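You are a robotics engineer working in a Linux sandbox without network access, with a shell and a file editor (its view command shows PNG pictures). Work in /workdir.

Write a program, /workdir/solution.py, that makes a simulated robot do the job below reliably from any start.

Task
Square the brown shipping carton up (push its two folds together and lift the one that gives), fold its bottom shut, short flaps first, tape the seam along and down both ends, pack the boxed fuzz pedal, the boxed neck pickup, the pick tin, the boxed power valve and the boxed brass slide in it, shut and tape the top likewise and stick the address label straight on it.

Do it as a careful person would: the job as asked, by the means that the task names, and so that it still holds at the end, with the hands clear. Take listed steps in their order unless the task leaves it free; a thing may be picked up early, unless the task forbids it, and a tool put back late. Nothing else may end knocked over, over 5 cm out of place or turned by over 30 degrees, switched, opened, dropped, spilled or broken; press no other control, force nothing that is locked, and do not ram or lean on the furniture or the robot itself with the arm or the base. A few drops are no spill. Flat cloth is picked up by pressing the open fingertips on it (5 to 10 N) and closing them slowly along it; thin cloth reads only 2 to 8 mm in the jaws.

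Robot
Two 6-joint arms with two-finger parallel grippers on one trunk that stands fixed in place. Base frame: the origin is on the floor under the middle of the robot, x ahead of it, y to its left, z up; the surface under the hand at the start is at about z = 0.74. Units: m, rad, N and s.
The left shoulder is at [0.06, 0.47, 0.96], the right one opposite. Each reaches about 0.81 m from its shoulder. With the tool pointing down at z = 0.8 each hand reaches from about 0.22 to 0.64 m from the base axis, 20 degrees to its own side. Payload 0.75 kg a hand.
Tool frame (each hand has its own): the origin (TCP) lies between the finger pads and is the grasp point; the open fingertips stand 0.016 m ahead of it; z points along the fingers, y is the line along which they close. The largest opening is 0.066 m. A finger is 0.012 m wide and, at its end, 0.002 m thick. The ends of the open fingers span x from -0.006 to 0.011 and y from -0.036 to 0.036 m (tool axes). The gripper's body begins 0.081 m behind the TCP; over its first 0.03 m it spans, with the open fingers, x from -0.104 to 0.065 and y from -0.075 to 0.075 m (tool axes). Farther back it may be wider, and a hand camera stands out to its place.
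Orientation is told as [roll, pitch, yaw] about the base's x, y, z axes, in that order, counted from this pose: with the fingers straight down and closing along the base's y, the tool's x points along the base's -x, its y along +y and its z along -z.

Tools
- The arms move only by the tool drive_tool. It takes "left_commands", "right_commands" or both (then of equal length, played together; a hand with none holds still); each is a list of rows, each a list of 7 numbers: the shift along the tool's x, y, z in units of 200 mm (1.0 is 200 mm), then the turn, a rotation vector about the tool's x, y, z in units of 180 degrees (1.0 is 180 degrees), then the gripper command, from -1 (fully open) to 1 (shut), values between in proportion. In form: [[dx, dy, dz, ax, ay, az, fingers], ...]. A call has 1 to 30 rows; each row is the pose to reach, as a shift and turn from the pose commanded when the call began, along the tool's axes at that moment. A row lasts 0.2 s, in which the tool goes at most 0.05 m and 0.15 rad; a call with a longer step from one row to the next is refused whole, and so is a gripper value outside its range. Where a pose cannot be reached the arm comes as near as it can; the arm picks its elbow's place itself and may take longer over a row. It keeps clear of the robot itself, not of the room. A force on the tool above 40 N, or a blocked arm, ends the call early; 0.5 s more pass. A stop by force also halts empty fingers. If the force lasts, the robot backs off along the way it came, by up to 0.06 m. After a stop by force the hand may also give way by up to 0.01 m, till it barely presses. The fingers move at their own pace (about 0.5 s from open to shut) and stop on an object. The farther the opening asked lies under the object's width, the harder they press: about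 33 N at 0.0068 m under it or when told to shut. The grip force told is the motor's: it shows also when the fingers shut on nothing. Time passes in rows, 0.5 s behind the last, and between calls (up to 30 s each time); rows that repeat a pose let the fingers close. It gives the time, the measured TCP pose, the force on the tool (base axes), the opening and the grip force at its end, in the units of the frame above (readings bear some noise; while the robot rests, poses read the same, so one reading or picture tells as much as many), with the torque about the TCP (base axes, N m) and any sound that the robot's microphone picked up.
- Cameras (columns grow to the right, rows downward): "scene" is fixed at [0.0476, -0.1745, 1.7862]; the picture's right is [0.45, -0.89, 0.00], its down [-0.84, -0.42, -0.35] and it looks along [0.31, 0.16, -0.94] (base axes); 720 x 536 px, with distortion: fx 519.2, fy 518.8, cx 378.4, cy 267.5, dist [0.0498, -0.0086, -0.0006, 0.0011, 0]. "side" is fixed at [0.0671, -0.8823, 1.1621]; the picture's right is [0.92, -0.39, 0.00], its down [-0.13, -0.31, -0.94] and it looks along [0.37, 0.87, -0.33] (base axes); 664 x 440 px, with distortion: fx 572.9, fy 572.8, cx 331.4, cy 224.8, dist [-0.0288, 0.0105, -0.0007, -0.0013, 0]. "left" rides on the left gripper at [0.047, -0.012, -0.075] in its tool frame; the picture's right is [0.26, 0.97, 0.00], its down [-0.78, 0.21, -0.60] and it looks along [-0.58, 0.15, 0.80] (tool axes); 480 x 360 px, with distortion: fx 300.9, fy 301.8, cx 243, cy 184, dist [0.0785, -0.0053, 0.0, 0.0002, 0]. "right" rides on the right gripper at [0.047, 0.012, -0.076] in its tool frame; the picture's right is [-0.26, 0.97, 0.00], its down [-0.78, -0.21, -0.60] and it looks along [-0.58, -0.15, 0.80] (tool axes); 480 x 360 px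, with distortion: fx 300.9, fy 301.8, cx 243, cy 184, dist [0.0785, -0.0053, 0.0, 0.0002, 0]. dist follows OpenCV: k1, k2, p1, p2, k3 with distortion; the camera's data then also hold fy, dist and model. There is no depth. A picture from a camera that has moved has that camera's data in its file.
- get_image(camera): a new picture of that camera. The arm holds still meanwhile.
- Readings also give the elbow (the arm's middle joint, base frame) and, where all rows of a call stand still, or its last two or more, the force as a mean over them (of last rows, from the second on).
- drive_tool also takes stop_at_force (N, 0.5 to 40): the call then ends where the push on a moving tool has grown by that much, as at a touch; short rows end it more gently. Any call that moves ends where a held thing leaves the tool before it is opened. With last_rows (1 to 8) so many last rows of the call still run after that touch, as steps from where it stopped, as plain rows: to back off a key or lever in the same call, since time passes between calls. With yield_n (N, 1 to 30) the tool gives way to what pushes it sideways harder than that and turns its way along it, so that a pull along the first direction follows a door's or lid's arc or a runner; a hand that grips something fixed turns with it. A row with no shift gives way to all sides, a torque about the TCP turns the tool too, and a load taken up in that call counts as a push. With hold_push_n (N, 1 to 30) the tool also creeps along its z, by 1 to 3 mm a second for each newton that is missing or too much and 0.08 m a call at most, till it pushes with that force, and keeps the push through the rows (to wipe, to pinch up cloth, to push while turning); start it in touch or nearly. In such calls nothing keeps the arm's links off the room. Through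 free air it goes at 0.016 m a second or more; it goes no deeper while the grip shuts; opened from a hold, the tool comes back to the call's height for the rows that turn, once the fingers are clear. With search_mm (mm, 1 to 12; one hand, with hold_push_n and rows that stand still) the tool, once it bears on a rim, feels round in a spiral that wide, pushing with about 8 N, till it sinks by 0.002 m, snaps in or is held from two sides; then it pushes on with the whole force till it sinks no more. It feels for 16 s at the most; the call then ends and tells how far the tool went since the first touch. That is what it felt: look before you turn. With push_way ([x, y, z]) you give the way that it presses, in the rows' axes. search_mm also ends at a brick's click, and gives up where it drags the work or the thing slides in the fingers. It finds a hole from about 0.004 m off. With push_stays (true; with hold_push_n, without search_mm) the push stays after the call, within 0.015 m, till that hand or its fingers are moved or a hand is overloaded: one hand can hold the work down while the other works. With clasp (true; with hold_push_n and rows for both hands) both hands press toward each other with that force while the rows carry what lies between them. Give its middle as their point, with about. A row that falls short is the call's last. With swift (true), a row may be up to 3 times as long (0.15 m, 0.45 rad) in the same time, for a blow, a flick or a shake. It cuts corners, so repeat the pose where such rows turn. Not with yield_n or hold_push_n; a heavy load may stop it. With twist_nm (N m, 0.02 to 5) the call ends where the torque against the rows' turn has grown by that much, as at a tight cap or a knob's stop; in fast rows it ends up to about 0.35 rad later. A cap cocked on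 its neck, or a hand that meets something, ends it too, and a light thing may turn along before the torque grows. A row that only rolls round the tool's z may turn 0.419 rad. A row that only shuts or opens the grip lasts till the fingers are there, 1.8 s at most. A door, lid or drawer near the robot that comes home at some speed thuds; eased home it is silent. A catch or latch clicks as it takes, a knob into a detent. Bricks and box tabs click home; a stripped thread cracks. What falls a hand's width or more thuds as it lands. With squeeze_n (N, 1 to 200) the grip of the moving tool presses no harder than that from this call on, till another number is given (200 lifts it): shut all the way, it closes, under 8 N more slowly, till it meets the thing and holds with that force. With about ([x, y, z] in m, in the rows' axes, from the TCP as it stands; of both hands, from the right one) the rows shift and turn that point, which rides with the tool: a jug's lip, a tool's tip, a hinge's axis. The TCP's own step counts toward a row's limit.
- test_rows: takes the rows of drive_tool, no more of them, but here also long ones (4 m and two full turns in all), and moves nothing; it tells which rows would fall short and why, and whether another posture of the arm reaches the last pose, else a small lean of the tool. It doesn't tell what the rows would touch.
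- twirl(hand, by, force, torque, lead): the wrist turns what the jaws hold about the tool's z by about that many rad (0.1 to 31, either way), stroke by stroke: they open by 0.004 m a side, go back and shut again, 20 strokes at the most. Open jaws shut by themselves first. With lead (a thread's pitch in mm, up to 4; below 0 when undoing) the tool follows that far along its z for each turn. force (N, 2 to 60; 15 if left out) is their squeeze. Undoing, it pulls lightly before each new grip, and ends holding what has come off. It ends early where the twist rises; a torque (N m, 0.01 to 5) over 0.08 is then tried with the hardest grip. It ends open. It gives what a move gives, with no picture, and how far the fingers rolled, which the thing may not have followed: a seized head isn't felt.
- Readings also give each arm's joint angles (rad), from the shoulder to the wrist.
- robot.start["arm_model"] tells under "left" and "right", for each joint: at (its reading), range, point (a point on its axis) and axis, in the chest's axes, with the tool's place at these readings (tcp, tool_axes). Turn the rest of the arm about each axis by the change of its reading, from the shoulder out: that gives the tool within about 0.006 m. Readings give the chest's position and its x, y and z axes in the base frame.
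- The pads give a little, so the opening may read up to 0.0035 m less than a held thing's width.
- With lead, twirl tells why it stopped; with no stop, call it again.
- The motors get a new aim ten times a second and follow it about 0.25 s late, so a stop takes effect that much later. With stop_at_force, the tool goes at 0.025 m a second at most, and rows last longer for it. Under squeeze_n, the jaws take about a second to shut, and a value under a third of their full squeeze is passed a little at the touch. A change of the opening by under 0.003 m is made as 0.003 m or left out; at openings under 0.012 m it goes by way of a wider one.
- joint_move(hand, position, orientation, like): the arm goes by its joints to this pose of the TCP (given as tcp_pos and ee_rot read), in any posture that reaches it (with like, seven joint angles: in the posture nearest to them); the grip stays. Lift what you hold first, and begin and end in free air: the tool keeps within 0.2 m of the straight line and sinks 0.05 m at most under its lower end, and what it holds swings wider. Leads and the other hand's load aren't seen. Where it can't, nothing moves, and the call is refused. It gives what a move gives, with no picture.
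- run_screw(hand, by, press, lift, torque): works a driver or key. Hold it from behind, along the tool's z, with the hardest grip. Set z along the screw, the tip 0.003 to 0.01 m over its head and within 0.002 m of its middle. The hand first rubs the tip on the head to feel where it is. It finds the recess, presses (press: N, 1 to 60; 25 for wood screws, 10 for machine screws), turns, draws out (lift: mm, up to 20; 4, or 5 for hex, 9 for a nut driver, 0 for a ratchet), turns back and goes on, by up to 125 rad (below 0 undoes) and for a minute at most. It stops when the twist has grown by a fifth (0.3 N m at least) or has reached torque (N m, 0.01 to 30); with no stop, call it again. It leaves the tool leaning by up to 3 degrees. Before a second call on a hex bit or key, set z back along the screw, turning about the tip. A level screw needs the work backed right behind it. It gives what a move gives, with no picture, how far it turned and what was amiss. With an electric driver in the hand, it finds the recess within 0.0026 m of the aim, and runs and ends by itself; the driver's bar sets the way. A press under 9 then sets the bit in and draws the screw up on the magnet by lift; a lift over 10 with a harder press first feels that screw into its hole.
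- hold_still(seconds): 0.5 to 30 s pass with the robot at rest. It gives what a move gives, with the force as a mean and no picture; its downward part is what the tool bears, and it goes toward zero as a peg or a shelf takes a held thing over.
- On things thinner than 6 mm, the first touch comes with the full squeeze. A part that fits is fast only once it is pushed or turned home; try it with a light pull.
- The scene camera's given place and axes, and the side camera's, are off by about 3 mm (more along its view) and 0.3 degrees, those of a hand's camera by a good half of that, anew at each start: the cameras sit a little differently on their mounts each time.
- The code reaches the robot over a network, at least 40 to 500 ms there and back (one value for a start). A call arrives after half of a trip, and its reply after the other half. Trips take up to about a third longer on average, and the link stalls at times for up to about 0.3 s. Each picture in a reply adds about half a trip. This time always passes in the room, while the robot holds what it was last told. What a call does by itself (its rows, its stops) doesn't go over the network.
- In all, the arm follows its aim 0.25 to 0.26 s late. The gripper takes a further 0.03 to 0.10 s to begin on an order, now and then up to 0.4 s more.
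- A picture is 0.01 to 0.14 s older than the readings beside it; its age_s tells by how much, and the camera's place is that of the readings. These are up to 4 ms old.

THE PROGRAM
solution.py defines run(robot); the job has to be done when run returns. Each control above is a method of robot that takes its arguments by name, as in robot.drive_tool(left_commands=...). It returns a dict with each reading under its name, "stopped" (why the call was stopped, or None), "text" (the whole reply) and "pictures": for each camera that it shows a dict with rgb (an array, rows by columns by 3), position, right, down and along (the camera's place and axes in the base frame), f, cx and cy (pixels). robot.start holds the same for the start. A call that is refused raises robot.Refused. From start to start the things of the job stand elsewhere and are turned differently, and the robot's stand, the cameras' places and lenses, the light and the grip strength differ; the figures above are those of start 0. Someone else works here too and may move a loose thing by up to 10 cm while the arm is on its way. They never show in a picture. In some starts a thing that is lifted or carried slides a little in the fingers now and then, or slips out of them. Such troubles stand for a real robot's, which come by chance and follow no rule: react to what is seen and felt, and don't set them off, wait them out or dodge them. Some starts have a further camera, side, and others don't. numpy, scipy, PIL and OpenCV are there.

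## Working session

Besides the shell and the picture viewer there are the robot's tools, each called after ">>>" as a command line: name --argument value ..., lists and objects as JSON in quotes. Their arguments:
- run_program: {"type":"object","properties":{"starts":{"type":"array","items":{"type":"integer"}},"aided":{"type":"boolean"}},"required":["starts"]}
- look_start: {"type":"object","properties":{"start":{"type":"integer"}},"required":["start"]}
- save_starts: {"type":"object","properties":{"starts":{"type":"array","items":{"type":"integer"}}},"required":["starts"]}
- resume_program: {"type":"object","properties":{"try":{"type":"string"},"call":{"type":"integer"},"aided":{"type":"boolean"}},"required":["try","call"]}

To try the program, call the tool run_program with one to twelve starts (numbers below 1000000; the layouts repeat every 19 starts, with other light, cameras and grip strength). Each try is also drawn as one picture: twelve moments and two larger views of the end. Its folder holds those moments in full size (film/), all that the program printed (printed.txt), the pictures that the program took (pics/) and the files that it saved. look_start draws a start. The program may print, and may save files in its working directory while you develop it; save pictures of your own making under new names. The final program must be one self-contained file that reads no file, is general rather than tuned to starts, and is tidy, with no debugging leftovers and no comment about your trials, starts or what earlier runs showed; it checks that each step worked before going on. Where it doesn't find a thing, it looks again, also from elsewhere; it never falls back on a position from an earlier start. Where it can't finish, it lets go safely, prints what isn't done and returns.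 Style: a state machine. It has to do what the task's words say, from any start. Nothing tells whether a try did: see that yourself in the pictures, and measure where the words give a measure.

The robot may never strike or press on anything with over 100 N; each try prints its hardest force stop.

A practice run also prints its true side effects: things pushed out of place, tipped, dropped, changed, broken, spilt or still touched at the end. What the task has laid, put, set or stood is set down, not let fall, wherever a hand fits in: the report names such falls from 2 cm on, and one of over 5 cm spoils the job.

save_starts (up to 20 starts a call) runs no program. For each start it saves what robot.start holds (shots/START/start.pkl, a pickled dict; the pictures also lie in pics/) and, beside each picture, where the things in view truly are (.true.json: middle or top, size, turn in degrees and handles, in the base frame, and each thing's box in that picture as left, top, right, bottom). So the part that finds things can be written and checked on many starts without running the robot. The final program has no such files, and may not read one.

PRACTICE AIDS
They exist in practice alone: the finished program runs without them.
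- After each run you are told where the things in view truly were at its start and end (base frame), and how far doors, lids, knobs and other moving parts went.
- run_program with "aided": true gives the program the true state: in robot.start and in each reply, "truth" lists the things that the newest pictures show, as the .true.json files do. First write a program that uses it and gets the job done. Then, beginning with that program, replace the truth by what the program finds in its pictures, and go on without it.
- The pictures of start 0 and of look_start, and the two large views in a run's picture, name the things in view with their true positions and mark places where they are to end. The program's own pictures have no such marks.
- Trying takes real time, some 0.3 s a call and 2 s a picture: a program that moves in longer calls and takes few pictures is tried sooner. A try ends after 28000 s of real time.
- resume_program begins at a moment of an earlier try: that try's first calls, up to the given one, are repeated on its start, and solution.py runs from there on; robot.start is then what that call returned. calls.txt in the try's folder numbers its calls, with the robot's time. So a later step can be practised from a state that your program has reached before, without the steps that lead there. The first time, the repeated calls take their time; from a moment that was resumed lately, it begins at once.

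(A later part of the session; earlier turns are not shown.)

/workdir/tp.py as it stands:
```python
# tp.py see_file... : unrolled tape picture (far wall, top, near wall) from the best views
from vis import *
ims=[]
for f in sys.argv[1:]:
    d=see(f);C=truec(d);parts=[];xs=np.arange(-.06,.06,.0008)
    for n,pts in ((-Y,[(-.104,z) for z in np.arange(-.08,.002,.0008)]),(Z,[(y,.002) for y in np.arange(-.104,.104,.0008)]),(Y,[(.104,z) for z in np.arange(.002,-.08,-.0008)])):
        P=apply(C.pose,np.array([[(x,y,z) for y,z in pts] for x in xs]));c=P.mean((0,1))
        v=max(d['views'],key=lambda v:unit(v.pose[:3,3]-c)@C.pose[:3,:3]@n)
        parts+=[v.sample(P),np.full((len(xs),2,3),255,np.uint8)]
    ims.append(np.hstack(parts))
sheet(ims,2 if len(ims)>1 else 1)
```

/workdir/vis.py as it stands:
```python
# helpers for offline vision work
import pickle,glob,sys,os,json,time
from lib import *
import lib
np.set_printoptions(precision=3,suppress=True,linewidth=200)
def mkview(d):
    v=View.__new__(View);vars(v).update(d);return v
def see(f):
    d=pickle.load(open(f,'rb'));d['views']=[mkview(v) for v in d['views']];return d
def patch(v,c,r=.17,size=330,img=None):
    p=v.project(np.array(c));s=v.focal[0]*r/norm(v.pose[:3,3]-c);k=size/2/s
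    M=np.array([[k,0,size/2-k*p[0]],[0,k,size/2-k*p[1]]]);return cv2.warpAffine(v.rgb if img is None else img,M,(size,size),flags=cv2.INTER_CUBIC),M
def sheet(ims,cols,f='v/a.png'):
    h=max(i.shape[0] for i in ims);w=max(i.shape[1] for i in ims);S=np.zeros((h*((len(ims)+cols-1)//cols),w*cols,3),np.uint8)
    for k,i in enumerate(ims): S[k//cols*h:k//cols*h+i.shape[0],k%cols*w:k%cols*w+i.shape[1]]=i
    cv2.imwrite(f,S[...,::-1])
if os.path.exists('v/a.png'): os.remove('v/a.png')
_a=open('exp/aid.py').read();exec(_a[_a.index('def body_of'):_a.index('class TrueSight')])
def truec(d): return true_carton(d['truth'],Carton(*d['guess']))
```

```bash
cd /workdir && sed -n 262,278p src/h_job.py; cat src/b_arm.py
```

```text
        move(right=[on_short_flap(-1, 90, 0.042, 0.01), shifted(on_short_flap(-1, 90, 0.042, 0.07), -Y * 0.03),
                    on_near_flap(46, 0.05, -0.1), on_near_flap(46, 0.035)], openings=dict(right=0.032), free=True)
        self.fork_near_flap(46)
        move([straddling(50, -0.001, 0, 0.005)], rows=4, openings=dict(left=0.02))
        move([straddling(50, -0.001, 0.04, -0.005)], speed=0.03, openings=dict(left=[0.04]))
        move([straddling(50, -0.001, 0.09, -0.008)], speed=0.08)
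        move(right=[on_near_flap(angle, -0.003) for angle in (60, 70, 80, 92)], speed=0.06, pushes=down(right=8))
        body.line(shifted(self.left.aim, Z * 0.04 + Y * 0.04),
                  [stand @ on_near_flap(70), stand @ on_near_flap(50, 0.005), stand @ on_near_flap(50, 0.06, -0.12)],
                  speed=0.08, openings=dict(right=0.02), free=True)
        return self.expect(stance, stand, flaps=(50, far, 88, 88))

    def fork_near_flap(self, angle):
        """Sets the right hand's fingers down on both sides of the near flap's edge, firmly enough to hold it."""
        self.body.settle(sides=["right"])
        self.move(right=[on_near_flap(angle, 0.003)], speed=0.05)

# ---------------------------------------------------------------- arms

JOINTS = [0, 1, 3, 4, 5, 6]
TOOL_DOWN = np.diag([-1.0, 1, -1])
TIP = 0.016
OPENING = 0.066
REACH = 0.578
STIFFNESS = vec(80, 215, 215, 62, 250, 14)


def camera_pose(picture):
    axes = np.column_stack([picture["right"], picture["down"], picture["along"]])
    return frame(picture["position"], Rotation.from_matrix(axes).as_matrix())


class Arm:
    """Kinematics of one arm, with the correction from its readings to its true pose."""

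    def __init__(self, start, side):
        model = start["arm_model"][side]
        chest = np.array(start["chest position"])
        self.side = side
        self.sign = 1 if side == "left" else -1
        self.home = np.array(model["at"])[JOINTS]
        self.limits = np.array(model["range"])[JOINTS]
        self.points = np.array(model["point"])[JOINTS] + chest
        self.axes = unit(np.array(model["axis"])[JOINTS])
        axes = Rotation.from_matrix(np.array(model["tool_axes"]).T).as_matrix()
        self.tcp = frame(np.array(model["tcp"]) + chest, axes)
        self.offset = np.zeros(6)
        self.mount = np.eye(4)
        self.grip = -1.0
        self.carry()
        self.read(start)
        self.resync()
        self.camera = inv(self.reading) @ camera_pose(start["pictures"][side])

    def read(self, reply):
        turn = Rotation.from_euler("xyz", reply[self.side + "_ee_rot"]).as_matrix()
        self.reading = frame(reply[self.side + "_tcp_pos"], turn @ TOOL_DOWN)
        self.q = self.solve(self.reading, np.array(reply[self.side + "_joint angles"])[JOINTS])[0]
        self.force = np.array(reply[self.side + "_ft_force"])
        self.opening = reply[self.side + "_finger_gap"]

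    def carry(self, weight=0.0, middle=Z * 0, point=Z * TIP):
        """Tells what the hand bears, and with which point it pushes (both in the tool's frame)."""
        self.weight, self.middle, self.point = weight, middle, point

    def resync(self):
        self.command, self.aim_q = self.reading.copy(), self.q + self.offset
        self.rubbing, self.push = np.zeros(6), np.zeros(3)

    def ordered(self, q, rubbing, push):
        """The pose to order so that the soft, rubbing joints come to q with the fingertips pushing."""
        now, places, axes = self.chain(q - self.offset)
        radius = norm(((now[:3, 3] + places[4]) / 2 - self.points[1])[:2])
        trail = rubbing * vec(0.0045, 0.024 * radius, 0.007, 0.003, 0.003, 0.006)
        torque = (np.cross(axes, apply(now, self.point) - places) @ push
                  + np.cross(axes, apply(now, self.middle) - places) @ Z * self.weight)
        return self.forward(q - self.offset + trail + torque / STIFFNESS)

    def learn(self, share):
        """In free air, what is left between aim and pose is an error in the tracked command."""
        miss = self.reading @ inv(self.forward(self.aim_q - self.offset))
        self.command = blend(self.command, miss @ self.command, share)

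    def chain(self, q):
        """Tool pose, joint places and joint axes at the angles q."""
        turn, shift, places, axes = np.eye(3), np.zeros(3), [], []
        for point, axis, angle in zip(self.points, self.axes, q - self.home):
            places.append(turn @ point + shift)
            axes.append(turn @ axis)
            step = rot(axes[-1] * angle)
            turn, shift = step @ turn, step @ (shift - places[-1]) + places[-1]
        return frame(shift, turn) @ self.tcp, np.array(places), np.array(axes)

    def forward(self, q):
        return self.chain(q)[0]

    def solve(self, pose, q):
        """The joint angles near q for a tool pose, and the error that is left."""
        for _ in range(40):
            now, places, axes = self.chain(q)
            error = np.r_[pose[:3, 3] - now[:3, 3], 0.2 * rotvec(pose[:3, :3] @ now[:3, :3].T)]
            if norm(error) < 2e-5:
                break
            jac = np.vstack([np.cross(axes, now[:3, 3] - places).T, 0.2 * axes.T])
            step = np.linalg.solve(jac.T @ jac + 1e-5 * np.eye(6), jac.T @ error)
            q = q + step * min(1, 0.4 / np.abs(step).max())
        return q, norm(error)

    def slack(self, q):
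        """How far (rad) a posture is from the joints' ends and from a stretched elbow."""
        q = q - self.offset
        stretch = 6 * (REACH - norm(self.chain(q)[1][4] - self.points[1]))
        return min((q - self.limits[:, 0]).min() - 0.04, (self.limits[:, 1] - q).min() - 0.04, stretch)

    def posture(self, pose, wrist_bend=1):
        """The elbow-up posture for a tool pose, with the wrist bent down (1) or up (-1)."""
        wrist = apply(pose, (0, 0, -0.2)) - self.points[1]
        heading = np.arctan2(wrist[1], wrist[0]) * self.axes[0, 2]
        distance = min(norm(wrist), 0.6)
        half = np.arccos(distance / 0.606)
        rise = np.arctan2(wrist[2], norm(wrist[:2]))
        q = vec(heading, 1.374 - rise - half, 2 * half + 0.197, 0, 0, 0)
        now, _, axes = self.chain(q)
        forearm = now[:3, 2]
        bend = wrist_bend * np.cross(forearm, pose[:3, 2])
        q[4] = wrist_bend * np.arctan2(norm(bend), forearm @ pose[:3, 2])
        q[3] = np.arctan2(axes[3] @ np.cross(axes[4], bend), axes[4] @ bend)
        now, _, axes = self.chain(q)
        q[5] = np.arctan2(axes[5] @ np.cross(now[:3, 1], pose[:3, 1]), now[:3, 1] @ pose[:3, 1])
        q, error = self.solve(pose, q)
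        return q if error < 1e-3 else None

    def eased(self, pose):
        """Leans a hand that is just out of reach toward the shoulder, about the point that it works with."""
        point, shoulder = apply(pose, self.point), self.points[1]
        for _ in range(30):
            wrist = apply(pose, (0, 0, -0.2))
            if norm(wrist - shoulder) < REACH:
                break
            pose = turned(pose, unit(np.cross(wrist - point, shoulder - point)) * DEG / 2, point)
        return pose

    def peering(self, hand, target, distance):
        """Shifts a hand so that its camera sees a target above the fingers, from a distance."""
        camera = hand @ self.camera
        return shifted(hand, target - apply(camera, unit((-0.03, -0.22, 1)) * distance))

    @property
    def pose(self):
        return self.forward(self.q + self.offset)

    @property
    def aim(self):
        return self.forward(self.aim_q)

    @property
    def miss(self):
        """How far the point that the hand works with is off its aim."""
        return apply(self.pose, self.point) - apply(self.aim, self.point)

    @property
    def tip(self):
        return apply(self.pose, Z * TIP)


def grip_for(opening):
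    return float(np.clip(1 - 2 * opening / OPENING, -1, 1))


class Body:
    """Moves both arms along paths given in true poses, and takes pictures."""

    def __init__(self, robot):
        self.robot = robot
        self.left, self.right = (Arm(robot.start, side) for side in SIDES)
        self.arms = {"left": self.left, "right": self.right}
        self.scene_fix = np.eye(4)
        self.reply, self.sounds = robot.start, []

    def take(self, reply):
        self.reply = reply
        self.sounds += re.findall(r"[a-z]+", str(reply.get("heard", "")))
        for arm in self.arms.values():
            arm.read(reply)
        return reply

    def play(self, tracks, free=False, pushes=None, holding=False, **options):
        """Runs one list of (joint angles, grip) per arm."""
        count = max(len(track) for track in tracks.values())
        plans = {}
        for side, track in tracks.items():
            arm = self.arms[side]
            q, rubbing, plans[side] = arm.aim_q, arm.rubbing, []
            ramp = np.zeros((count, 3))
            if pushes and side in pushes:
                ramp = np.linspace(arm.push, pushes[side], count + 1)[1:]
            for (goal, grip), push in zip(track + track[-1:] * count, ramp):
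                q, rubbing = goal, np.clip(rubbing + (goal - q) / 0.001, -1, 1)
                plans[side].append((arm.ordered(q, rubbing, push), grip, q, rubbing, push))
        k = 0
        while k < len(plans[side]):
            before = {s: plan[k - 1][0] if k else self.arms[s].command for s, plan in plans.items()}
            if any(d > 0.049 or a > 0.147 for d, a in (gap(before[s], plans[s][k][0]) for s in plans)):
                for side, plan in plans.items():
                    plan.insert(k, (blend(before[side], plan[k][0], 0.5), *plan[k][1:]))
            else:
                k += 1
        first = 0
        while first < k:
            rows = {}
            for side, plan in plans.items():
                arm, part = self.arms[side], plan[first:first + 30]
                steps = [(inv(arm.command) @ pose, grip) for pose, grip, *_ in part]
                rows[side + "_commands"] = [
                    [float(v) for v in (*(step[:3, 3] / 0.2), *(rotvec(step[:3, :3]) / np.pi), grip)]
                    for step, grip in steps]
                arm.command, arm.grip, arm.aim_q, arm.rubbing, arm.push = part[-1]
            reply = self.take(self.robot.drive_tool(**rows, **options))
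            short = [key for key in reply if "out of reach" in key or "short" in key]
            for side in plans:
                if reply["stopped"] or any(side in key for key in short):
                    self.arms[side].resync()
            let_go = re.search(r"row (\d+).*held thing left", reply["stopped"] or "")
            if let_go and not holding:
                first += int(let_go[1]) - 1
                rest = {side: [(q, grip) for _, grip, q, *_ in plan[first:]] for side, plan in plans.items()}
                return self.play(rest, free, pushes, **options)
            if reply["stopped"] or short:
                raise Trouble(reply["stopped"] or short[0])
            first += 30
        if free:
            for side in plans:
                self.arms[side].learn(0.6)

    def settle(self, within=0.001, tries=3, sides=SIDES):
        """Brings hands in free air closer to their aims."""
        for _ in range(tries):
            tracks = {}
            for side in sides:
                arm = self.arms[side]
                if norm(arm.miss) > within:
                    tracks[side] = [(arm.aim_q, arm.grip)]
                    arm.aim_q = arm.q + arm.offset
            if tracks:
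                self.play(tracks, free=True)

    def bear(self, arm, push):
        """Lets a hand follow what gives way under it, till it pushes as hard as asked."""
        for _ in range(3):
            ahead = arm.miss @ unit(push)
            if abs(ahead) < 0.0015 and norm(arm.push - push) < 0.1:
                break
            self.line(**{arm.side: shifted(arm.aim, unit(push) * ahead)}, rows=2, pushes={arm.side: push})

    def line(self, left=None, right=None, speed=0.15, openings=None, rows=1, **options):
        """Takes the hands in step through poses, on straight lines."""
        paths = {side: [self.arms[side].aim] + (path if isinstance(path, list) else [path])
                 for side, path in zip(SIDES, (left, right)) if path is not None}
        legs = max(len(path) for path in paths.values()) - 1
        paths = {s: p + p[-1:] * (legs + 1 - len(p)) for s, p in paths.items()}
        lengths = [max(max(d / (0.2 * speed), a / min(0.13, speed), 1e-6)
                       for d, a in (gap(p[k], p[k + 1]) for p in paths.values())) for k in range(legs)]
        marks = np.r_[0, np.cumsum(lengths)]
        times = np.interp(np.linspace(0, marks[-1], max(rows, int(marks[-1]) + 1) + 1)[1:], marks, np.arange(legs + 1))
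        tracks = {}
        for side, path in paths.items():
            arm = self.arms[side]
            q, tracks[side] = arm.aim_q, []
            grip = [arm.grip]
            if openings and side in openings:
                wanted = openings[side]
                grip = grip + list(map(grip_for, wanted)) if isinstance(wanted, list) else [grip_for(wanted)]
            for t in times:
                k = min(int(t), legs - 1)
                q, error = arm.solve(arm.eased(blend(path[k], path[k + 1], t - k)), q)
                if error > 1e-3 or arm.slack(q) < -0.035:
                    raise Trouble(f"the {side} hand cannot reach along its way")
                tracks[side].append((q, float(np.interp(t, np.arange(len(grip)), grip))))
        self.play(tracks, **options)

    def swing(self, left=None, right=None, openings=None):
        """Takes the hands through poses in free air, by their joints."""
        tracks = {}
        for side, path in zip(SIDES, (left, right)):
            if path is None:
                continue
            arm = self.arms[side]
            q, tracks[side] = arm.aim_q, []
            grip = grip_for(openings[side]) if openings and side in openings else arm.grip
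            for pose in path if isinstance(path, list) else [path]:
                goal = pose if pose.ndim == 1 else arm.posture(arm.eased(pose))
                if goal is None or arm.slack(goal) < -0.035:
                    raise Trouble(f"the {side} hand cannot reach its goal")
                fine = [arm.forward(q + (goal - q) * t) for t in np.linspace(0, 1, 21)]
                size = np.array([gap(a, b) for a, b in zip(fine, fine[1:])]) / (0.046, 0.138)
                count = int(max(20 * size.max(), np.abs(goal - q).max() / 0.2)) + 1
                tracks[side] += [(q + (goal - q) * (k + 1) / count, grip) for k in range(count)]
                q = goal
        self.play(tracks, free=True)
        for side, track in tracks.items():
            arm, goal = self.arms[side], track[-1][0]
            if np.abs(arm.q + arm.offset - goal).max() > 0.6:
                self.change_posture(arm, goal - arm.offset)

    def change_posture(self, arm, q):
        """Turns the wrist over where the arm has come to its goal in the other posture."""
        pose = arm.forward(q)
        angles = Rotation.from_matrix(pose[:3, :3] @ TOOL_DOWN).as_euler("xyz")
        self.take(self.robot.joint_move(hand=arm.side, position=pose[:3, 3].tolist(), orientation=angles.tolist(),
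                                        like=np.insert(q, 2, 0).tolist()))
        arm.resync()

    def both(self, *pairs, **options):
        """Takes the hands through pairs of poses."""
        self.line(*map(list, zip(*pairs)), **options)

    def fingers(self, arm, opening, rows=3, **options):
        """Sets the opening of a hand where it stands."""
        self.play({arm.side: [(arm.aim_q, grip_for(opening))] * rows}, **options)

    def look(self, camera):
        return View(self.robot.get_image(camera=camera)["pictures"][camera], camera, self)
```

```bash
cd /workdir && cat src/a_geom.py src/c_view.py src/e_things.py src/g_poses.py src/i_run.py
```

```text
import collections
import itertools
import re

import cv2
import numpy as np
from scipy.ndimage import map_coordinates
from scipy.optimize import least_squares
from scipy.spatial.transform import Rotation

TABLE = 0.74
X, Y, Z = np.eye(3)
DEG = np.pi / 180
SIDES = ("left", "right")


class Trouble(Exception):
    """A step did not work out."""


# ---------------------------------------------------------------- geometry

def vec(*values):
    return np.array(values, float)


def unit(v):
    return np.asarray(v, float) / np.linalg.norm(v, axis=-1, keepdims=True)


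def norm(v):
    return float(np.linalg.norm(v))


def wrap(angle, period=2 * np.pi):
    return (angle + period / 2) % period - period / 2


def rot(v):
    angle = norm(v)
    if angle < 1e-12:
        return np.eye(3)
    x, y, z = np.asarray(v) / angle
    k = np.array([[0, -z, y], [z, 0, -x], [-y, x, 0]])
    return np.eye(3) + np.sin(angle) * k + (1 - np.cos(angle)) * k @ k


def rotvec(matrix):
    return Rotation.from_matrix(matrix).as_rotvec()


def frame(origin=(0, 0, 0), axes=np.eye(3)):
    pose = np.eye(4)
    pose[:3, :3], pose[:3, 3] = axes, origin
    return pose


def flat_frame(x, y, z, yaw):
    return frame((x, y, z), rot(Z * yaw))


def yaw_of(pose):
    return np.arctan2(pose[1, 0], pose[0, 0])


def inv(pose):
    return frame(-pose[:3, :3].T @ pose[:3, 3], pose[:3, :3].T)


def apply(pose, points):
    return np.asarray(points, float) @ pose[:3, :3].T + pose[:3, 3]


def shifted(pose, by):
    return frame(by) @ pose


def turned(pose, by, about):
    return frame(about - rot(by) @ about, rot(by)) @ pose


def blend(a, b, t):
    turn = rotvec(b[:3, :3] @ a[:3, :3].T)
    return frame(a[:3, 3] + t * (b[:3, 3] - a[:3, 3]), rot(turn * t) @ a[:3, :3])


def gap(a, b):
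    """Distance and angle between two poses."""
    return norm(a[:3, 3] - b[:3, 3]), norm(rotvec(a[:3, :3].T @ b[:3, :3]))


def tool(point, along, closing, ahead=0.0):
    """The tool pose that has the place `ahead` of the TCP at `point`."""
    z = unit(along)
    y = unit(closing - z * np.dot(closing, z))
    return frame(point - z * ahead, np.column_stack([np.cross(y, z), y, z]))


# ---------------------------------------------------------------- cameras

class View:
    """A picture with its camera's calibrated pose."""

    def __init__(self, picture, camera, body):
        self.camera = camera
        self.rgb = np.ascontiguousarray(picture["rgb"])
        self.focal = vec(picture["f"], picture.get("fy", picture["f"]))
        self.centre = vec(picture["cx"], picture["cy"])
        self.dist = np.array(picture.get("dist", np.zeros(5)), float)
        self.given = camera_pose(picture)
        if camera in SIDES:
            arm = body.arms[camera]
            self.on_tool, self.opening = arm.camera, arm.opening
            self.q = arm.solve(self.given @ inv(arm.camera), arm.q)[0]
        self.place(body)

    def place(self, body):
        if self.camera in SIDES:
            arm = body.arms[self.camera]
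            self.pose = arm.forward(self.q + arm.offset) @ self.on_tool @ arm.mount
        else:
            self.pose = self.given @ body.scene_fix if self.camera == "scene" else self.given

    def project(self, points):
        local = apply(inv(self.pose), points)
        depth = np.maximum(local[..., 2], 1e-3)
        x, y = np.clip(local[..., 0] / depth, -2, 2), np.clip(local[..., 1] / depth, -2, 2)
        k1, k2, p1, p2, _ = self.dist
        r = x * x + y * y
        scale = 1 + k1 * r + k2 * r * r
        bent = np.stack([x * scale + 2 * p1 * x * y + p2 * (r + 2 * x * x),
                         y * scale + p1 * (r + 2 * y * y) + 2 * p2 * x * y], -1)
        return bent * self.focal + self.centre

    def local_rays(self, pixels):
        plain = ((np.asarray(pixels, float) - self.centre) / self.focal).reshape(-1, 1, 2)
        plain = cv2.undistortPoints(plain, np.eye(3), self.dist).reshape(-1, 2)
        return unit(np.c_[plain, np.ones(len(plain))])

    def on_level(self, pixels, height):
        rays = self.local_rays(pixels) @ self.pose[:3, :3].T
        return self.pose[:3, 3] + rays * (height - self.pose[2, 3]) / rays[:, 2:]

    def inside(self, pixels, margin=2):
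        size = np.array(self.rgb.shape[1::-1])
        return ((pixels >= margin) & (pixels <= size - 1 - margin)).all(-1)

    def free(self):
        """Mask of the pixels that the hand's own fingers leave free."""
        mask = np.full(self.rgb.shape[:2], 255, np.uint8)
        if self.camera in SIDES:
            to_base = self.pose @ inv(self.on_tool)
            for sign in (1, -1):
                outline = [(x, sign * (self.opening / 2 + y), z)
                           for z, xs, ys in ((0.017, (-0.005, 0.01), (-0.001, 0.004)),
                                             (-0.01, (-0.013, 0.018), (0, 0.012)),
                                             (-0.05, (-0.026, 0.03), (0.002, 0.025)))
                           for x in xs for y in ys]
                hull = cv2.convexHull(self.project(apply(to_base, outline)).astype(np.int32))
                cv2.fillConvexPoly(mask, hull, 0)
            mask = cv2.erode(mask, np.ones((11, 11), np.uint8))
        return mask

    def sample(self, points, image=None):
        """The picture's values at a grid of points."""
        pixels = self.project(points).astype(np.float32)
        return cv2.remap(self.rgb if image is None else image, pixels[..., 0], pixels[..., 1], cv2.INTER_LINEAR)


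def level_grid(xs, ys, height):
    x, y = np.meshgrid(xs, ys, indexing="ij")
    return np.stack([x, y, np.full_like(x, height)], -1)



# ---------------------------------------------------------------- the things of the job
# A carton's frame has x across it (away from the robot), y along its seam (to the left) and z up.
# It lies on the bench under the middle of a lying carton, and at the rim of a standing one.
# Stances: lying as an open "tube" (flat at rack 0), "bottom" up, on its "side" with the bottom shut, "top" up.
# Rack is the angle between the walls; flaps tells how far the near, far, left and right one are folded in (degrees).

Carton = collections.namedtuple("Carton", "stance pose rack flaps", defaults=(90, (0, 0, 0, 0)))

LONG, WIDE, DEEP = 0.102, 0.072, 0.051      # half sizes, to the middle of the board
FLAP, BOARD = 0.07, 0.002
LEVELS = {"tube": TABLE, "bottom": TABLE + 2 * DEEP + FLAP, "side": TABLE, "top": TABLE + BOARD + 2 * DEEP}
GOODS = {"pickup": (0.092, 0.044, 0.030), "slide": (0.070, 0.030, 0.030), "pedal": (0.105, 0.054, 0.048),
         "valve": (0.088, 0.036, 0.036), "tin": (0.062, 0.046, 0.020)}
LABEL, FEEDER_TOP = (0.09, 0.06), 0.815
GUN_HEIGHT = 0.029                                          # of the middle of the lying tape gun
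TWIST = 11.7                                                # the roller's give for each unit that the jaws are forced open
ROLLER, ROLLER_RADIUS = vec(0.1415, -0.049, 0), 0.012       # in its frame, x to its nose


# ---------------------------------------------------------------- hand poses, in the frames of the things

def leaning(toward, lean, closing, point=(0, 0, 0)):
    """A hand with its fingertips at a point and its wrist leaning by some degrees toward a side."""
    return tool(np.array(point, float), -Z * np.cos(lean * DEG) - toward * np.sin(lean * DEG), closing, TIP)


def touching(hand, normal):
    """Moves a hand off a face so far that the rim of its fingertips just touches."""
    return shifted(hand, normal * (np.abs(normal @ hand[:3, :3]) @ (0.006, 0.002, 0)))


def flap_point(hinge, outward, angle, radius, lift=0.0):
    """A point on the outer face of a flap that is folded in by some degrees, and the normal there."""
    cos, sin = np.cos(angle * DEG), np.sin(angle * DEG)
    normal = outward * cos + Z * sin
    return hinge + radius * (Z * cos - outward * sin) + normal * (BOARD + lift), normal


def at_fold(y, z, lean, opening=0.0):
    """A hand whose right fingertip is at a fold of the flat carton."""
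    hand = leaning(Y, lean, Y, (0, y, z))
    return shifted(hand, hand[:3, 1] * opening / 2)


def on_short_flap(sign, angle, radius, lift=0.0):
    point, normal = flap_point(vec(0.008, sign * LONG, -0.004), sign * Y, angle, radius, lift)
    return touching(leaning(sign * Y, 30, Y, point), normal)


def inside_long_flap(sign, angle, lift=0.0):
    """The left (1) or right (-1) hand on the inner face of the far or near long flap."""
    point, normal = flap_point(sign * WIDE * X, sign * X, angle, 0.058, -2 * BOARD - lift)
    return touching(leaning(sign * Y, 33, -sign * X, point), -normal)


def straddling(angle, height, back=0.0, aside=0.0):
    """The left hand astride the near long flap, with its inner finger on the short flap."""
    hand = touching(leaning(Y, 39, -X, (-WIDE, 0.056, height)), Z)
    return turned(hand, Y * angle * DEG, vec(-WIDE, 0, -BOARD)) @ frame((0, aside, -back))


def on_near_flap(angle, lift=0.0, y=-0.05):
    """The right hand forking the edge of the near long flap."""
    point = (-WIDE - BOARD + 0.068 * np.sin(angle * DEG), y, 0.058 * np.cos(angle * DEG) + BOARD + lift)
    return touching(leaning(-Y, 30, X, point), Z)


def on_far_flap(angle, lift=0.0, y=-0.05):
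    """The right hand forking the edge of the far long flap."""
    point, _ = flap_point(vec(WIDE, y, 0), X, angle, 0.057)
    overhang = max(0, -0.013 * np.sin(angle * DEG))
    return touching(leaning(-Y, 35, X, point + (overhang - 0.014, 0, lift)), Z)


def at_corners(carton, diagonal, wide=0.0, back=0.0):
    """Both hands, 0.04 m open, round two opposite upright edges of a standing carton."""
    hands = []
    for sign in (1, -1):
        out = sign * unit(diagonal * carton[:3, 0] + carton[:3, 1])
        corner = apply(carton, (sign * diagonal * (WIDE + BOARD), sign * (LONG + BOARD), -0.022))
        hand = leaning(unit(out / 2 + sign * Y), 25, diagonal * sign * np.cross(Z, out), corner + out * (wide - 0.015))
        hands.append(hand @ frame((0, 0, -back)))
    return hands


def prongs(point, roll, out=0.0, tilt=17):
    """Both hands with their open fingertips on the carton's ends."""
    hands = []
    for sign in (1, -1):
        hand = touching(leaning(sign * Y, 90 - tilt, sign * X, point + sign * Y * (LONG + BOARD + out)), sign * Y)
        hands.append(turned(hand, Y * roll * DEG, point))
    return hands


GUN_GRIP = leaning(X, 4, -Y, (-0.047, -0.018, -0.023))


def gun_on_nose(share):
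    """The tape gun on its way from lying flat (0) to standing on its roller (1), so that it cannot droop."""
    axes = rot(-Z * 18 * DEG * share ** 2) @ rot(Y * 45 * DEG * share ** 0.8) @ rot(X * 74 * DEG * share ** 1.2)
    rim = ROLLER - Z * GUN_HEIGHT
    return frame(rim - axes @ rim + Z * (ROLLER_RADIUS - 0.003) * norm(axes[2, :2]), axes)


def taping(roller, y, z, pitch, cant=0.0):
    """The right hand with the gun's roller in the plane of the seam and its nose pitched down."""
    nose = -Z * np.sin(pitch * DEG) - Y * np.cos(pitch * DEG)
    axes = rot(Y * cant * DEG) @ np.column_stack([nose, np.cross(-X, nose), -X])
    return frame(vec(0, y, z) - axes @ roller, axes) @ GUN_GRIP


def at_label(y, z, pitch, opening=0.0):
    """The right hand from the side at the label's free end, its lower fingertip at y and z."""
    hand = tool(vec(-0.034, y, z), vec(-0.05, np.cos(pitch * DEG), -np.sin(pitch * DEG)), Z, TIP)
    return shifted(hand, hand[:3, 1] * opening / 2)


def under_label(angle, opening):
    """The same hand with the label's edge on its lower finger, the label tipped about its other edge."""
    edge = vec(1 - 2 * np.cos(angle * DEG), 2 * np.sin(angle * DEG)) * LABEL[1] / 2
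    return at_label(*(edge + 0.016 * vec(np.cos(42 * DEG), -np.sin(42 * DEG))), 42, opening)


def run(robot):
    job = Job(robot)
    state = job.survey
    while state:
        state = state()
```

>>> resume_program --try "078_start17" --call 158 --aided true

```text
start 17: the program ran to its end; ended at 328 s after 89 calls; force stops 0; side effects: mo carton back bottom is still touched; mo carton front bottom is still touched; mo gun is still touched; picture: runs/085_start17/film.png
truly, at the start (base frame, m): brown shipping carton middle [0.41, 0.18, 0.742], turned -90.0 degrees; boxed fuzz pedal middle [0.515, 0.457, 0.768], turned -88.0 degrees; brown shipping carton inside top [0.365, 0.18, 0.813], turned -90.0 degrees; boxed neck pickup middle [0.432, 0.462, 0.759], turned -93.0 degrees; pick tin middle [0.35, 0.472, 0.754], turned -85.0 degrees; boxed power valve middle [0.495, 0.359, 0.762], turned 1.0 degrees; boxed brass slide middle [0.365, 0.37, 0.759], turned -4.0 degrees; address label middle [0.362, -0.3, 0.815], turned -90.0 degrees; brown shipping carton back bottom flap middle [0.324, 0.04, 0.751], turned to 0.0 degrees (shut 90.0, open 0.0); brown shipping carton back wall middle [0.41, 0.04, 0.751], turned to 178.0 degrees (shut 90.0, open 0.0); order tray middle [0.43, 0.422, 0.746], turned -90.0 degrees; brown shipping carton front bottom flap middle [0.324, 0.18, 0.742], turned to 0.0 degrees (shut 90.0, open 0.0); brown shipping carton left bottom flap middle [0.328, 0.21, 0.748], turned to 0.0 degrees (shut 90.0, open 0.0); brown shipping carton back top flap middle [0.496, 0.04, 0.751], turned to 0.0 degrees (shut 90.0, open 0.0); red tape gun middle [0.44, -0.155, 0.769], turned 5.0 degrees; brown shipping carton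 left wall middle [0.41, 0.21, 0.748], turned to 2.0 degrees (shut 90.0, open 0.0)
truly, at the end (base frame, m): brown shipping carton middle [0.341, -0.022, 0.861], turned -25.0 degrees; boxed fuzz pedal middle [0.515, 0.457, 0.768], turned -88.0 degrees; brown shipping carton inside top [0.372, 0.043, 0.906], turned -25.0 degrees; boxed neck pickup middle [0.432, 0.462, 0.759], turned -93.0 degrees; pick tin middle [0.35, 0.472, 0.754], turned -85.0 degrees; boxed power valve middle [0.495, 0.359, 0.762], turned 1.0 degrees; boxed brass slide middle [0.365, 0.37, 0.759], turned -4.0 degrees; address label middle [0.362, -0.3, 0.815], turned -90.0 degrees; brown shipping carton left bottom flap middle [0.315, 0.069, 0.908], turned to 90.0 degrees (shut 90.0, open 0.0); brown shipping carton left wall middle [0.283, 0.086, 0.861], turned to 87.2 degrees (shut 90.0, open 0.0); red tape gun middle [0.387, 0.014, 1.075], turned -30.0 degrees; brown shipping carton front bottom flap middle [0.357, 0.011, 0.912], turned to 90.3 degrees (shut 90.0, open 0.0); brown shipping carton back bottom flap middle [0.394, 0.073, 0.912], turned to 90.3 degrees (shut 90.0, open 0.0); brown shipping carton back wall middle [0.409, 0.105, 0.861], turned to 92.8 degrees (shut 90.0, open 0.0); brown shipping carton left top flap middle [0.283, 0.086, 0.779], turned to -0.0 degrees (shut 90.0, open 0.0); brown shipping carton right bottom flap middle [0.436, 0.015, 0.908], turned to 90.0 degrees (shut 90.0, open 0.0)
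truly, parts that move: brown shipping carton back bottom flap turns from 90 (shut) to 0 (open) degrees: 0 at the start, -0.5 to 90.3 on the way, 90.3 at the end; brown shipping carton back wall turns from 90 (shut) to 0 (open) degrees: 178 at the start, 45 to 178 on the way, 92.8 at the end; brown shipping carton front bottom flap turns from 90 (shut) to 0 (open) degrees: 0 at the start, 0 to 90.3 on the way, 90.3 at the end; brown shipping carton left bottom flap turns from 90 (shut) to 0 (open) degrees: 0 at the start, 0 to 113.9 on the way, 90 at the end; brown shipping carton back top flap turns from 90 (shut) to 0 (open) degrees: 0 at the start, -0.9 to 3.3 on the way, -0.1 at the end; brown shipping carton left wall turns from 90 (shut) to 0 (open) degrees: 2 at the start, 2 to 135 on the way, 87.2 at the end; brown shipping carton left top flap turns from 90 (shut) to 0 (open) degrees: 0 at the start, 0 to 0 on the way, -0 at the end; brown shipping carton front top flap turns from 90 (shut) to 0 (open) degrees: 0 at the start, -2 to 4 on the way, 1.4 at the end
TROUBLE the tape does not take [('tape', 1106), ('lay', 1093)]
  @ 89  backB=90 backW=93 frontB=90 leftB=90 leftW=87 rightB=90 | [0.341, -0.022, 0.861] -25.0 90
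```

```bash
cd /workdir && cat rl.sh; bash rl.sh 085:17 | cut -c1-200 | tail -70; cat exp/aid.py
```

```text
grep "^   R\|TROUBLE\|heldgun" runs/${1/:/_start}/log.txt | sed -e 's/  */ /g' -e 's/\. / /g' -e 's/\.\]/]/g' -e 's/\[ /[/g' -e 's/ R //' -e 's/ roller//' -e 's/ est//' -e 's/ miss//'
[-85 38] f0.0 [0 0] [-3 -1] [8 -82 40] p87 g21.8 
 heldgun lateral 12.6
[-85 34] f0.0 [0 0] [2 1] [-45 -76 36] p87 g21.8 
[-85 14] f3.0 [0 0] [1 -1] [-45 -78 15] p86 g21.8 
[-135 28] f0.0 [-1 0] [-0 3] [-46 -127 34] p92 g21.8 
[-135 -43] f0.0 [-1 0] [-1 1] [0 -129 -40] p93 g21.8 
[-115 -43] f6.1 [-1 0] [17 5] [10 -117 -43] p89 g23.4 
[-115 -43] f6.1 [-1 -2] [17 6] [11 -118 -45] p83 g24.8 rip
[-115 -43] f6.1 [-1 -1] [14 4] [6 -117 -46] p79 g26.1 
[-115 -43] f6.1 [-1 -2] [11 4] [6 -116 -46] p76 g27.3 
[-115 -23] f6.1 [-0 -6] [7 1] [1 -116 -27] p71 g28.1 rip
[-115 -23] f6.1 [-0 -8] [3 2] [-0 -118 -26] p70 g28.3 
[-115 -23] f6.1 [-0 -8] [1 2] [-0 -116 -26] p70 g28.5 
[-115 -4] f6.1 [-0 -9] [2 -1] [-2 -116 -9] p67 g28.7 rip
[-122 34] f0.0 [-0 -10] [0 -1] [-1 -129 25] p80 g21.8 
[-94 34] f0.0 [-0 -10] [1 -1] [2 -100 27] p76 g21.8 
 heldgun lateral 0.7
[-94 14] f6.1 [-0 -10] [1 5] [2 -104 13] p76 g21.8 rip
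[-94 14] f6.1 [5 -11] [1 0] [4 -104 13] p76 g21.8 
[-73 14] f6.1 [5 -11] [-5 2] [2 -82 15] p75 g21.8 
[-70 14] f6.8 [6 -11] [1 -0] [1 -81 15] p75 g21.8 
[-80 14] f7.1 [6 -11] [10 -1] [3 -79 14] p77 g21.8 rip
[-52 14] f7.1 [6 -11] [4 0] [-14 -56 14] p77 g21.8 rip
[-31 14] f7.1 [6 -11] [3 0] [-15 -37 14] p77 g21.8 
[-28 14] f7.8 [6 -11] [0 0] [-17 -36 14] p76 g21.8 
[-38 14] f8.1 [6 -11] [10 -1] [-16 -35 14] p77 g21.8 
[-31 14] f8.1 [5 -11] [7 -0] [-31 -31 14] p77 g21.8 
[-26 14] f9.1 [5 -11] [5 -0] [-24 -28 14] p77 g21.8 
[-10 14] f7.1 [5 -11] [5 0] [-28 -12 14] p77 g21.8 
[-7 14] f7.8 [5 -11] [2 0] [-27 -14 14] p76 g21.8 
[-17 14] f8.1 [5 -11] [13 -0] [-22 -14 14] p77 g21.8 
[-10 14] f8.1 [5 -11] [7 0] [-30 -10 14] p77 g21.8 
[-5 14] f9.1 [5 -11] [5 -0] [-23 -7 14] p77 g21.8 
TROUBLE the tape does not take [('tape', 1106), ('lay', 1093)]

import pickle,base64,zlib,traceback,os
STATE=None;FROM=None;UNTIL=None;TRUE=True;VERB=0
np.set_printoptions(precision=3,suppress=True,linewidth=200)
LOG=open('log.txt','w');NAMES=dict(pickup='boxed neck pickup',slide='boxed brass slide',pedal='boxed fuzz pedal',valve='boxed power valve',tin='pick tin')
def log(*a): print(*a,file=LOG);LOG.flush()
def say(*a): print(*a);log(*a)
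def truth(r):
    t=r.get('truth',[]); t=t['things'] if isinstance(t,dict) else t
    return {o['name'].replace('brown shipping carton','c'):o for o in t}
def flaps(T): return ' '.join('%s=%.0f'%(k[2:].replace(' flap','').replace(' bottom','B').replace(' top','T').replace(' wall','W'),o['now']) for k,o in sorted(T.items()) if 'now' in o and abs(o['now'])>.6)
class Spy:
    def __init__(s,r): s.r=r;s.n=0;s.T={};s.start=r.start;s.Refused=r.Refused;s.t=r.start['time_s']
    def get_image(s,camera):
        s.n+=1;r=s.r.get_image(camera=camera);s.T.update(truth(r));s.last=truth(r);return r
    def __getattr__(s,k):
        def f(**kw):
            r=getattr(s.r,k)(**kw);s.n+=1;s.t=r.get('time_s',s.t)
            if 'left_tcp_pos' in r:
                fr=[x for x in traceback.extract_stack() if x.name not in('f','play','line','both','swing','settle','fingers','move','roll','bear','press','hover')][-1]
                s.job.body.left.read(r);s.job.body.right.read(r)
                log('%3d %6.1f %s:%d'%(s.n,s.t,fr.name,fr.lineno),*['| %s%s e%s F%s g%.4f'%(a[0],m.tip,((m.tip-apply(m.aim,Z*TIP))*1e3).round().astype(int),m.force.round().astype(int),m.opening) for a,m in s.job.body.arms.items() if a+'_commands' in kw],r.get('heard',''),r['stopped'] or '')
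                if VERB=='roller':
                    f=[x for x,_ in traceback.walk_stack(None) if x.f_code.co_name=='roll']
                    if f and 'right_commands' in kw: L=f[0].f_locals;log('   R',(np.array(L['places'][-1][:2])*1e3).round(),'f%.1f'%norm(L['push']),((L['roller']-ROLLER)[:2]*1e3).round(),'miss',(s.job.right.miss@s.job.carton.pose[:3,:3]*1e3).round()[1:],rollerat(s.job),'g%.1f'%(s.job.right.opening*1e3),r.get('heard',''))
                elif VERB and fr.name in VERB.split() and not any(x.name in('settle','swing') for x in traceback.extract_stack()):
                    s.T={}
                    for c in s.cams: s.get_image(c)
                    c=s.T.get('c',{});log('      #%d'%s.n,flaps(s.T),'|',c.get('centre'),c.get('yaw'),c.get('tilt'))
            return r
        return f
def peek(job,tag='',cams=('scene','side')):
    R=job.body.robot;R.T={}
    for c in cams:
        if c!='side' or 'side' in job.cams: R.get_image(c)
    c=R.T.get('c',{});say('  @',R.n,tag,flaps(R.T),'|',c.get('centre'),c.get('yaw'),c.get('tilt'));return R.T
def views_with_truth(sight,kind,cams=('scene','left','right'),guess=None):
    R=sight.body.robot;R.T={};V=[sight.body.look(c) for c in cams]
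    if sight.side and len(cams)==3 and 'c' not in R.T: R.get_image('side')
    sight.known.update(R.T)
    if not os.environ.get('DRY'): pickle.dump(dict(kind=kind,views=[vars(v) for v in V],truth=R.T,guess=guess,q={s:(a.q+a.offset,a.opening) for s,a in sight.body.arms.items()}),open('see_%05d_%s.pkl'%(R.t*10,kind),'wb'))
    return R.T
def body_of(T):
    if 'c' in T: return T['c']
    o=T['c inside'];y=o['yaw']*DEG;p=np.array(o.get('top') or o['centre']);return dict(centre=list(p+.043*vec(-np.sin(y),np.cos(y),0)),yaw=o['yaw'])
def near_yaw(yaw,guess): return yaw_of(guess)+wrap(yaw-yaw_of(guess),np.pi)
def rack_of(T):
    w=[o['now'] for k,o in T.items() if k in('c left wall','c right wall')];return w[0]*DEG if w else np.pi/2
def true_carton(T,guess):
    c=body_of(T);r=rack_of(T);z=c['centre'][2];tilt=c.get('tilt',0);lying=tilt<45 or tilt>135
    now=lambda n,e,d=0: T.get('c %s %s flap'%(n,e),{}).get('now',d)
    stance=('side' if max(now(n,'bottom') for n in('front','back','left','right'))>60 or (guess.stance in('side','bottom') and guess.flaps[0]>60) or guess.stance=='side' else 'tube') if lying else 'bottom' if z>.83 else 'top'
    if 'c left wall' not in T and 'c right wall' not in T: r=np.pi-T['c back wall']['now']*DEG if 'c back wall' in T else guess.rack*DEG
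    F=flat_frame(*c['centre'][:2],LEVELS[stance],near_yaw((c['yaw']+90)*DEG,guess.pose))
    if lying: return Carton(stance,F@frame((0,-.072*np.cos(r),0)),r/DEG)
    up=stance=='top';F=F@frame(.072*vec(np.sin(r)*(-1 if up else 1),-np.cos(r),0))
    return Carton(stance,F,180-r/DEG if up else r/DEG,tuple(now(n,stance,d) for n,d in zip((('back','front') if up else('front','back'))+('left','right'),guess.flaps)))
class TrueSight:
    known={}
    def __init__(s,body): s.body=body;s.side='side' in body.robot.start['pictures']
    def tray(s,views):
        T=s.known=s.body.robot.T;o=T.get('order tray');p=o['centre'][:2] if o else np.array(T['boxed fuzz pedal']['centre'][:2])-(.085,.035)
        if not os.environ.get('DRY'): pickle.dump(dict(kind='survey',views=[vars(v) for v in views],truth=T),open('see_survey.pkl','wb'))
        return flat_frame(*p,TABLE,0)
    def carton(s,expected,last):
        T=views_with_truth(s,'carton',guess=tuple(expected));C=true_carton(T,expected)
        log('  carton',C.stance,C.pose[:2,3],round(yaw_of(C.pose)/DEG),round(C.rack),np.round(C.flaps),'off',(inv(expected.pose)@C.pose)[:2,3],T.get('c',{}).get('tilt'));return C
    def gun(s,guess):
        o=views_with_truth(s,'gun',('scene','right')).get('red tape gun') or s.known['red tape gun'];log('  gun',o['centre'],o['yaw'],o['tilt']);return flat_frame(*o['centre'][:2],.769,o['yaw']*DEG)
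    def good(s,name,guess,near=False):
        o=(views_with_truth(s,'good_'+name,('left',),guess).get(NAMES[name]) if near else None) or s.known[NAMES[name]];F=flat_frame(*o['centre'][:2],o['foot_top_z'][1],o['yaw']*DEG)
        if near:
            F=flat_frame(*F[:3,3],near_yaw(yaw_of(F),guess))
            if gap(F,guess)[0]>.003: say('  MOVED',name,F[:3,3]-guess[:3,3])
        return F
    def roller(s,stand,guess):
        T=views_with_truth(s,'roller',('left','scene'),(stand,guess));o=T['red tape gun'];C=inv(stand);c=apply(C,o['centre']);h=apply(C,o['handles'][0])
        x=c[0]+(c-h)[0]*1.5-apply(C@guess,ROLLER)[0];log('  heldgun lateral %.1f'%(x*1e3));return x
    def label(s,guess):
        o=views_with_truth(s,'label',('scene','right')).get('address label') or s.known['address label'];return flat_frame(*o['centre'],(o['yaw']+90)*DEG)
    def held_label(s,guess):
        o=views_with_truth(s,'held',('scene','left'),guess).get('address label') or s.known['address label'];F=flat_frame(*o['centre'],(o['yaw']+90)*DEG);log('  held',o,(inv(guess)@F)[:3,3],yaw_of(inv(guess)@F)/DEG);return F
def gunat(job,tag,say=say):
    R=job.body.robot;R.T={};R.get_image('right')
    if 'red tape gun' not in R.T: R.get_image('scene')
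    o=R.T.get('red tape gun')
    if not o: return say(tag,'unseen')
    G=job.right.pose@inv(GUN_GRIP);c=apply(inv(G),o['centre']);h=apply(inv(G),o['handles'][0]);d=unit(h-c)
    say('%s tilt %d exp %.0f | centre'%(tag,o['tilt'],np.arccos(G[2,2])/DEG),(c*1e3).round(),'handle',(h*1e3).round(),'droop %.1f twist %.1f gap %.4f'%(np.arcsin(d[2])/DEG,np.arctan2(-d[1],-d[0])/DEG,job.right.opening))
def lab(job,tag,cams=('side','left')):
    R=job.body.robot;R.T={}
    for c in cams: R.get_image(c)
    o=R.T.get('address label',{});say('  @',R.n,tag,{k:v for k,v in o.items() if k in('centre','yaw','tilt','foot_top_z')},job.right.tip.round(3),job.right.opening)
def dump(job,state):
    b=job.body;R=b.robot;b.robot=None;rep=b.reply;b.reply=None
    d=dict(job={k:(tuple(v) if isinstance(v,Carton) else v) for k,v in vars(job).items() if k not in('body','left','right','sight')},body={k:v for k,v in vars(b).items() if k not in('left','right','arms')},arms={s:vars(a) for s,a in b.arms.items()},sight={k:v for k,v in vars(job.sight).items() if k not in('body','views')},state=state,t=R.t)
    if not os.environ.get('DRY'): pickle.dump(d,open('st_%05d_%s.pkl'%(round(R.t*10),state),'wb'))
    b.robot=R;b.reply=rep
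def load(R):
    d=pickle.loads(zlib.decompress(base64.b64decode(STATE)));job=Job.__new__(Job);b=job.body=Body.__new__(Body);vars(b).update(d['body']);b.robot=R;b.arms={}
    for s in SIDES:
        a=Arm.__new__(Arm);vars(a).update(d['arms'][s]);b.arms[s]=a;setattr(b,s,a);setattr(job,s,a)
    vars(job).update({k:Carton(*v) if k in('carton','expected') and v else v for k,v in d['job'].items()});job.sight=Sight.__new__(Sight);vars(job.sight).update(d['sight']);job.sight.body=b;b.take(R.start);return job,d['state']
def run(robot):
    global Sight
    if TRUE: Sight=TrueSight
    R=Spy(robot)
    if STATE: job,name=load(R)
    else: job,name=Job(R),'survey';job.cams=list(robot.start['pictures'])
    state=getattr(job,FROM or name);first=True;count=collections.Counter();R.job=job;R.cams=[c for c in('scene','side') if c in job.cams]
    while state:
        if state.__name__!='inspect': dump(job,state.__name__)
        count[state.__name__]+=1
        if count[state.__name__]>dict(inspect=60,pack=7).get(state.__name__,4): say('TOO OFTEN',state.__name__);break
        if UNTIL and not first and state.__name__ in UNTIL.split(): break
        log('==',state.__name__,R.t);first=False
        if os.environ.get('DRY'): robot.state=state.__name__;robot.job=job
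        try: state=state()
        except Trouble as e:
            say('TROUBLE',e,[(x.name,x.lineno) for x in traceback.extract_tb(e.__traceback__)][1:3]);peek(job)
            if os.environ.get('DRY'): raise
            break
    if hasattr(job,'agreed') and not STATE: log('agreed',job.agreed,*[a.offset/DEG for a in job.body.arms.values()])
def rollerat(job):
    R=job.body.robot;R.T={};R.get_image('right')
    if 'red tape gun' not in R.T: R.get_image('scene')
    o=R.T.get('red tape gun');C=inv(job.carton.pose)
    if not o: return 'unseen'
    c=apply(C,o['centre']);h=apply(C,o['handles'][0]);d=unit((c-h)*(0,1,1));a=np.arctan2(.018,.093)
    x=rot(X*a)@d;y=np.cross(-X,x);r=c+x*ROLLER[0]+y*ROLLER[1]+X*(c-h)[0]*1.5
    return 'roller %s p%.0f'%((r*1e3).round(),np.arctan2(-x[2],-x[1])/DEG)
```

```bash
cd /workdir && bash rl.sh 084:13 | cut -c1-200 | tail -50; ls runs/084_start13/see*; python3 tp.py $(ls runs/084_start13/see*carton*|tail -1)
```

```text
[-85 38] f0.0 [0 0] [-1 -7] [2 -87 28] p85 g21.7 
 heldgun lateral 2.1
[-85 34] f0.0 [0 0] [-1 0] [-46 -86 29] p86 g21.7 
[-85 14] f3.0 [0 0] [-2 4] [-46 -86 14] p86 g21.7 
[-85 14] f3.0 [4 -0] [-2 0] [-48 -86 15] p86 g21.7 
[-135 28] f0.0 [4 -0] [-0 2] [-49 -135 30] p90 g21.7 
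[-135 -43] f0.0 [4 -0] [0 2] [0 -134 -40] p93 g21.7 
[-115 -43] f6.1 [4 -0] [9 2] [1 -116 -44] p92 g22.3 rip
[-115 -43] f6.1 [4 2] [9 3] [3 -118 -45] p89 g22.9 
[-115 -43] f6.1 [4 4] [7 3] [3 -117 -46] p87 g23.5 
[-115 -43] f6.1 [4 4] [6 3] [3 -118 -46] p85 g24.1 
[-115 -23] f6.1 [4 3] [6 -0] [3 -116 -30] p81 g24.4 rip
[-115 -23] f6.1 [4 6] [4 1] [3 -116 -29] p80 g24.9 
[-115 -23] f6.1 [4 4] [3 1] [2 -117 -30] p78 g25.2 
[-115 -23] f6.1 [4 3] [1 1] [3 -116 -30] p78 g25.2 
[-115 -4] f6.1 [4 4] [2 -0] [2 -115 -11] p75 g25.5 rip
[-122 34] f0.0 [4 3] [0 -3] [12 -119 23] p80 g21.7 
[-94 34] f0.0 [4 3] [-0 -0] [12 -93 26] p76 g21.7 
 heldgun lateral 13.7
[-94 14] f6.1 [4 3] [3 9] [2 -88 15] p76 g21.7 rip
[-94 14] f6.1 [12 1] [4 0] [-1 -89 15] p76 g21.7 
[-73 14] f6.1 [12 1] [-0 -0] [-2 -72 15] p76 g21.7 rip
[-52 14] f6.1 [12 1] [1 -0] [-0 -48 15] p76 g21.7 rip
[-31 14] f6.1 [12 1] [0 -0] [-1 -28 15] p76 g21.7 rip
[-10 14] f6.1 [12 1] [2 -0] [-2 -5 15] p76 g21.7 rip
[11 14] f6.1 [12 1] [2 -0] [-2 15 15] p75 g21.7 rip
[31 14] f6.1 [12 1] [3 0] [-1 38 14] p73 g21.7 rip
[52 14] f6.1 [12 1] [5 0] [-1 59 14] p71 g21.7 rip
[72 14] f6.1 [12 1] [1 -0] [-2 76 15] p67 g21.7 rip
[92 14] f6.1 [12 1] [3 -0] [-0 97 15] p65 g21.7 rip
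[130 26] f0.0 [12 1] [-3 2] [-1 132 27] p39 g21.7 
[130 -6] f0.0 [12 1] [-2 2] [11 133 -6] p31 g21.7 
[115 -6] f6.1 [12 1] [-9 2] [9 115 -10] p32 g21.7 rip
[115 -6] f6.1 [5 -3] [-8 2] [0 114 -17] p35 g22.3 
[115 -6] f6.1 [2 -5] [-7 2] [-1 114 -18] p38 g23.2 rip
[115 -6] f6.1 [0 -6] [-7 -0] [-2 113 -17] p40 g23.8 rip
[115 -26] f6.1 [-2 -8] [-4 3] [-1 114 -32] p43 g24.4 rip
[115 -26] f6.1 [-2 -8] [-5 -1] [-3 113 -34] p44 g24.9 
[115 -26] f6.1 [-4 -9] [-4 -2] [-3 113 -33] p46 g25.2 
[115 -26] f6.1 [-6 -10] [-3 -3] [-2 112 -32] p47 g25.8 
[115 -45] f6.1 [-5 -10] [-0 2] [2 111 -41] p48 g25.8 rip
[150 100] f0.0 [-5 -10] [-2 -2] [8 165 74] p66 g24.4 snap
[150 100] f0.0 [-5 -10] [-1 -1] [7 168 75] p67 g24.4 
runs/084_start13/see_03320_gun.pkl
runs/084_start13/see_03567_roller.pkl
runs/084_start13/see_03826_roller.pkl
runs/084_start13/see_04629_carton.pkl
runs/084_start13/see_04842_carton.pkl
```

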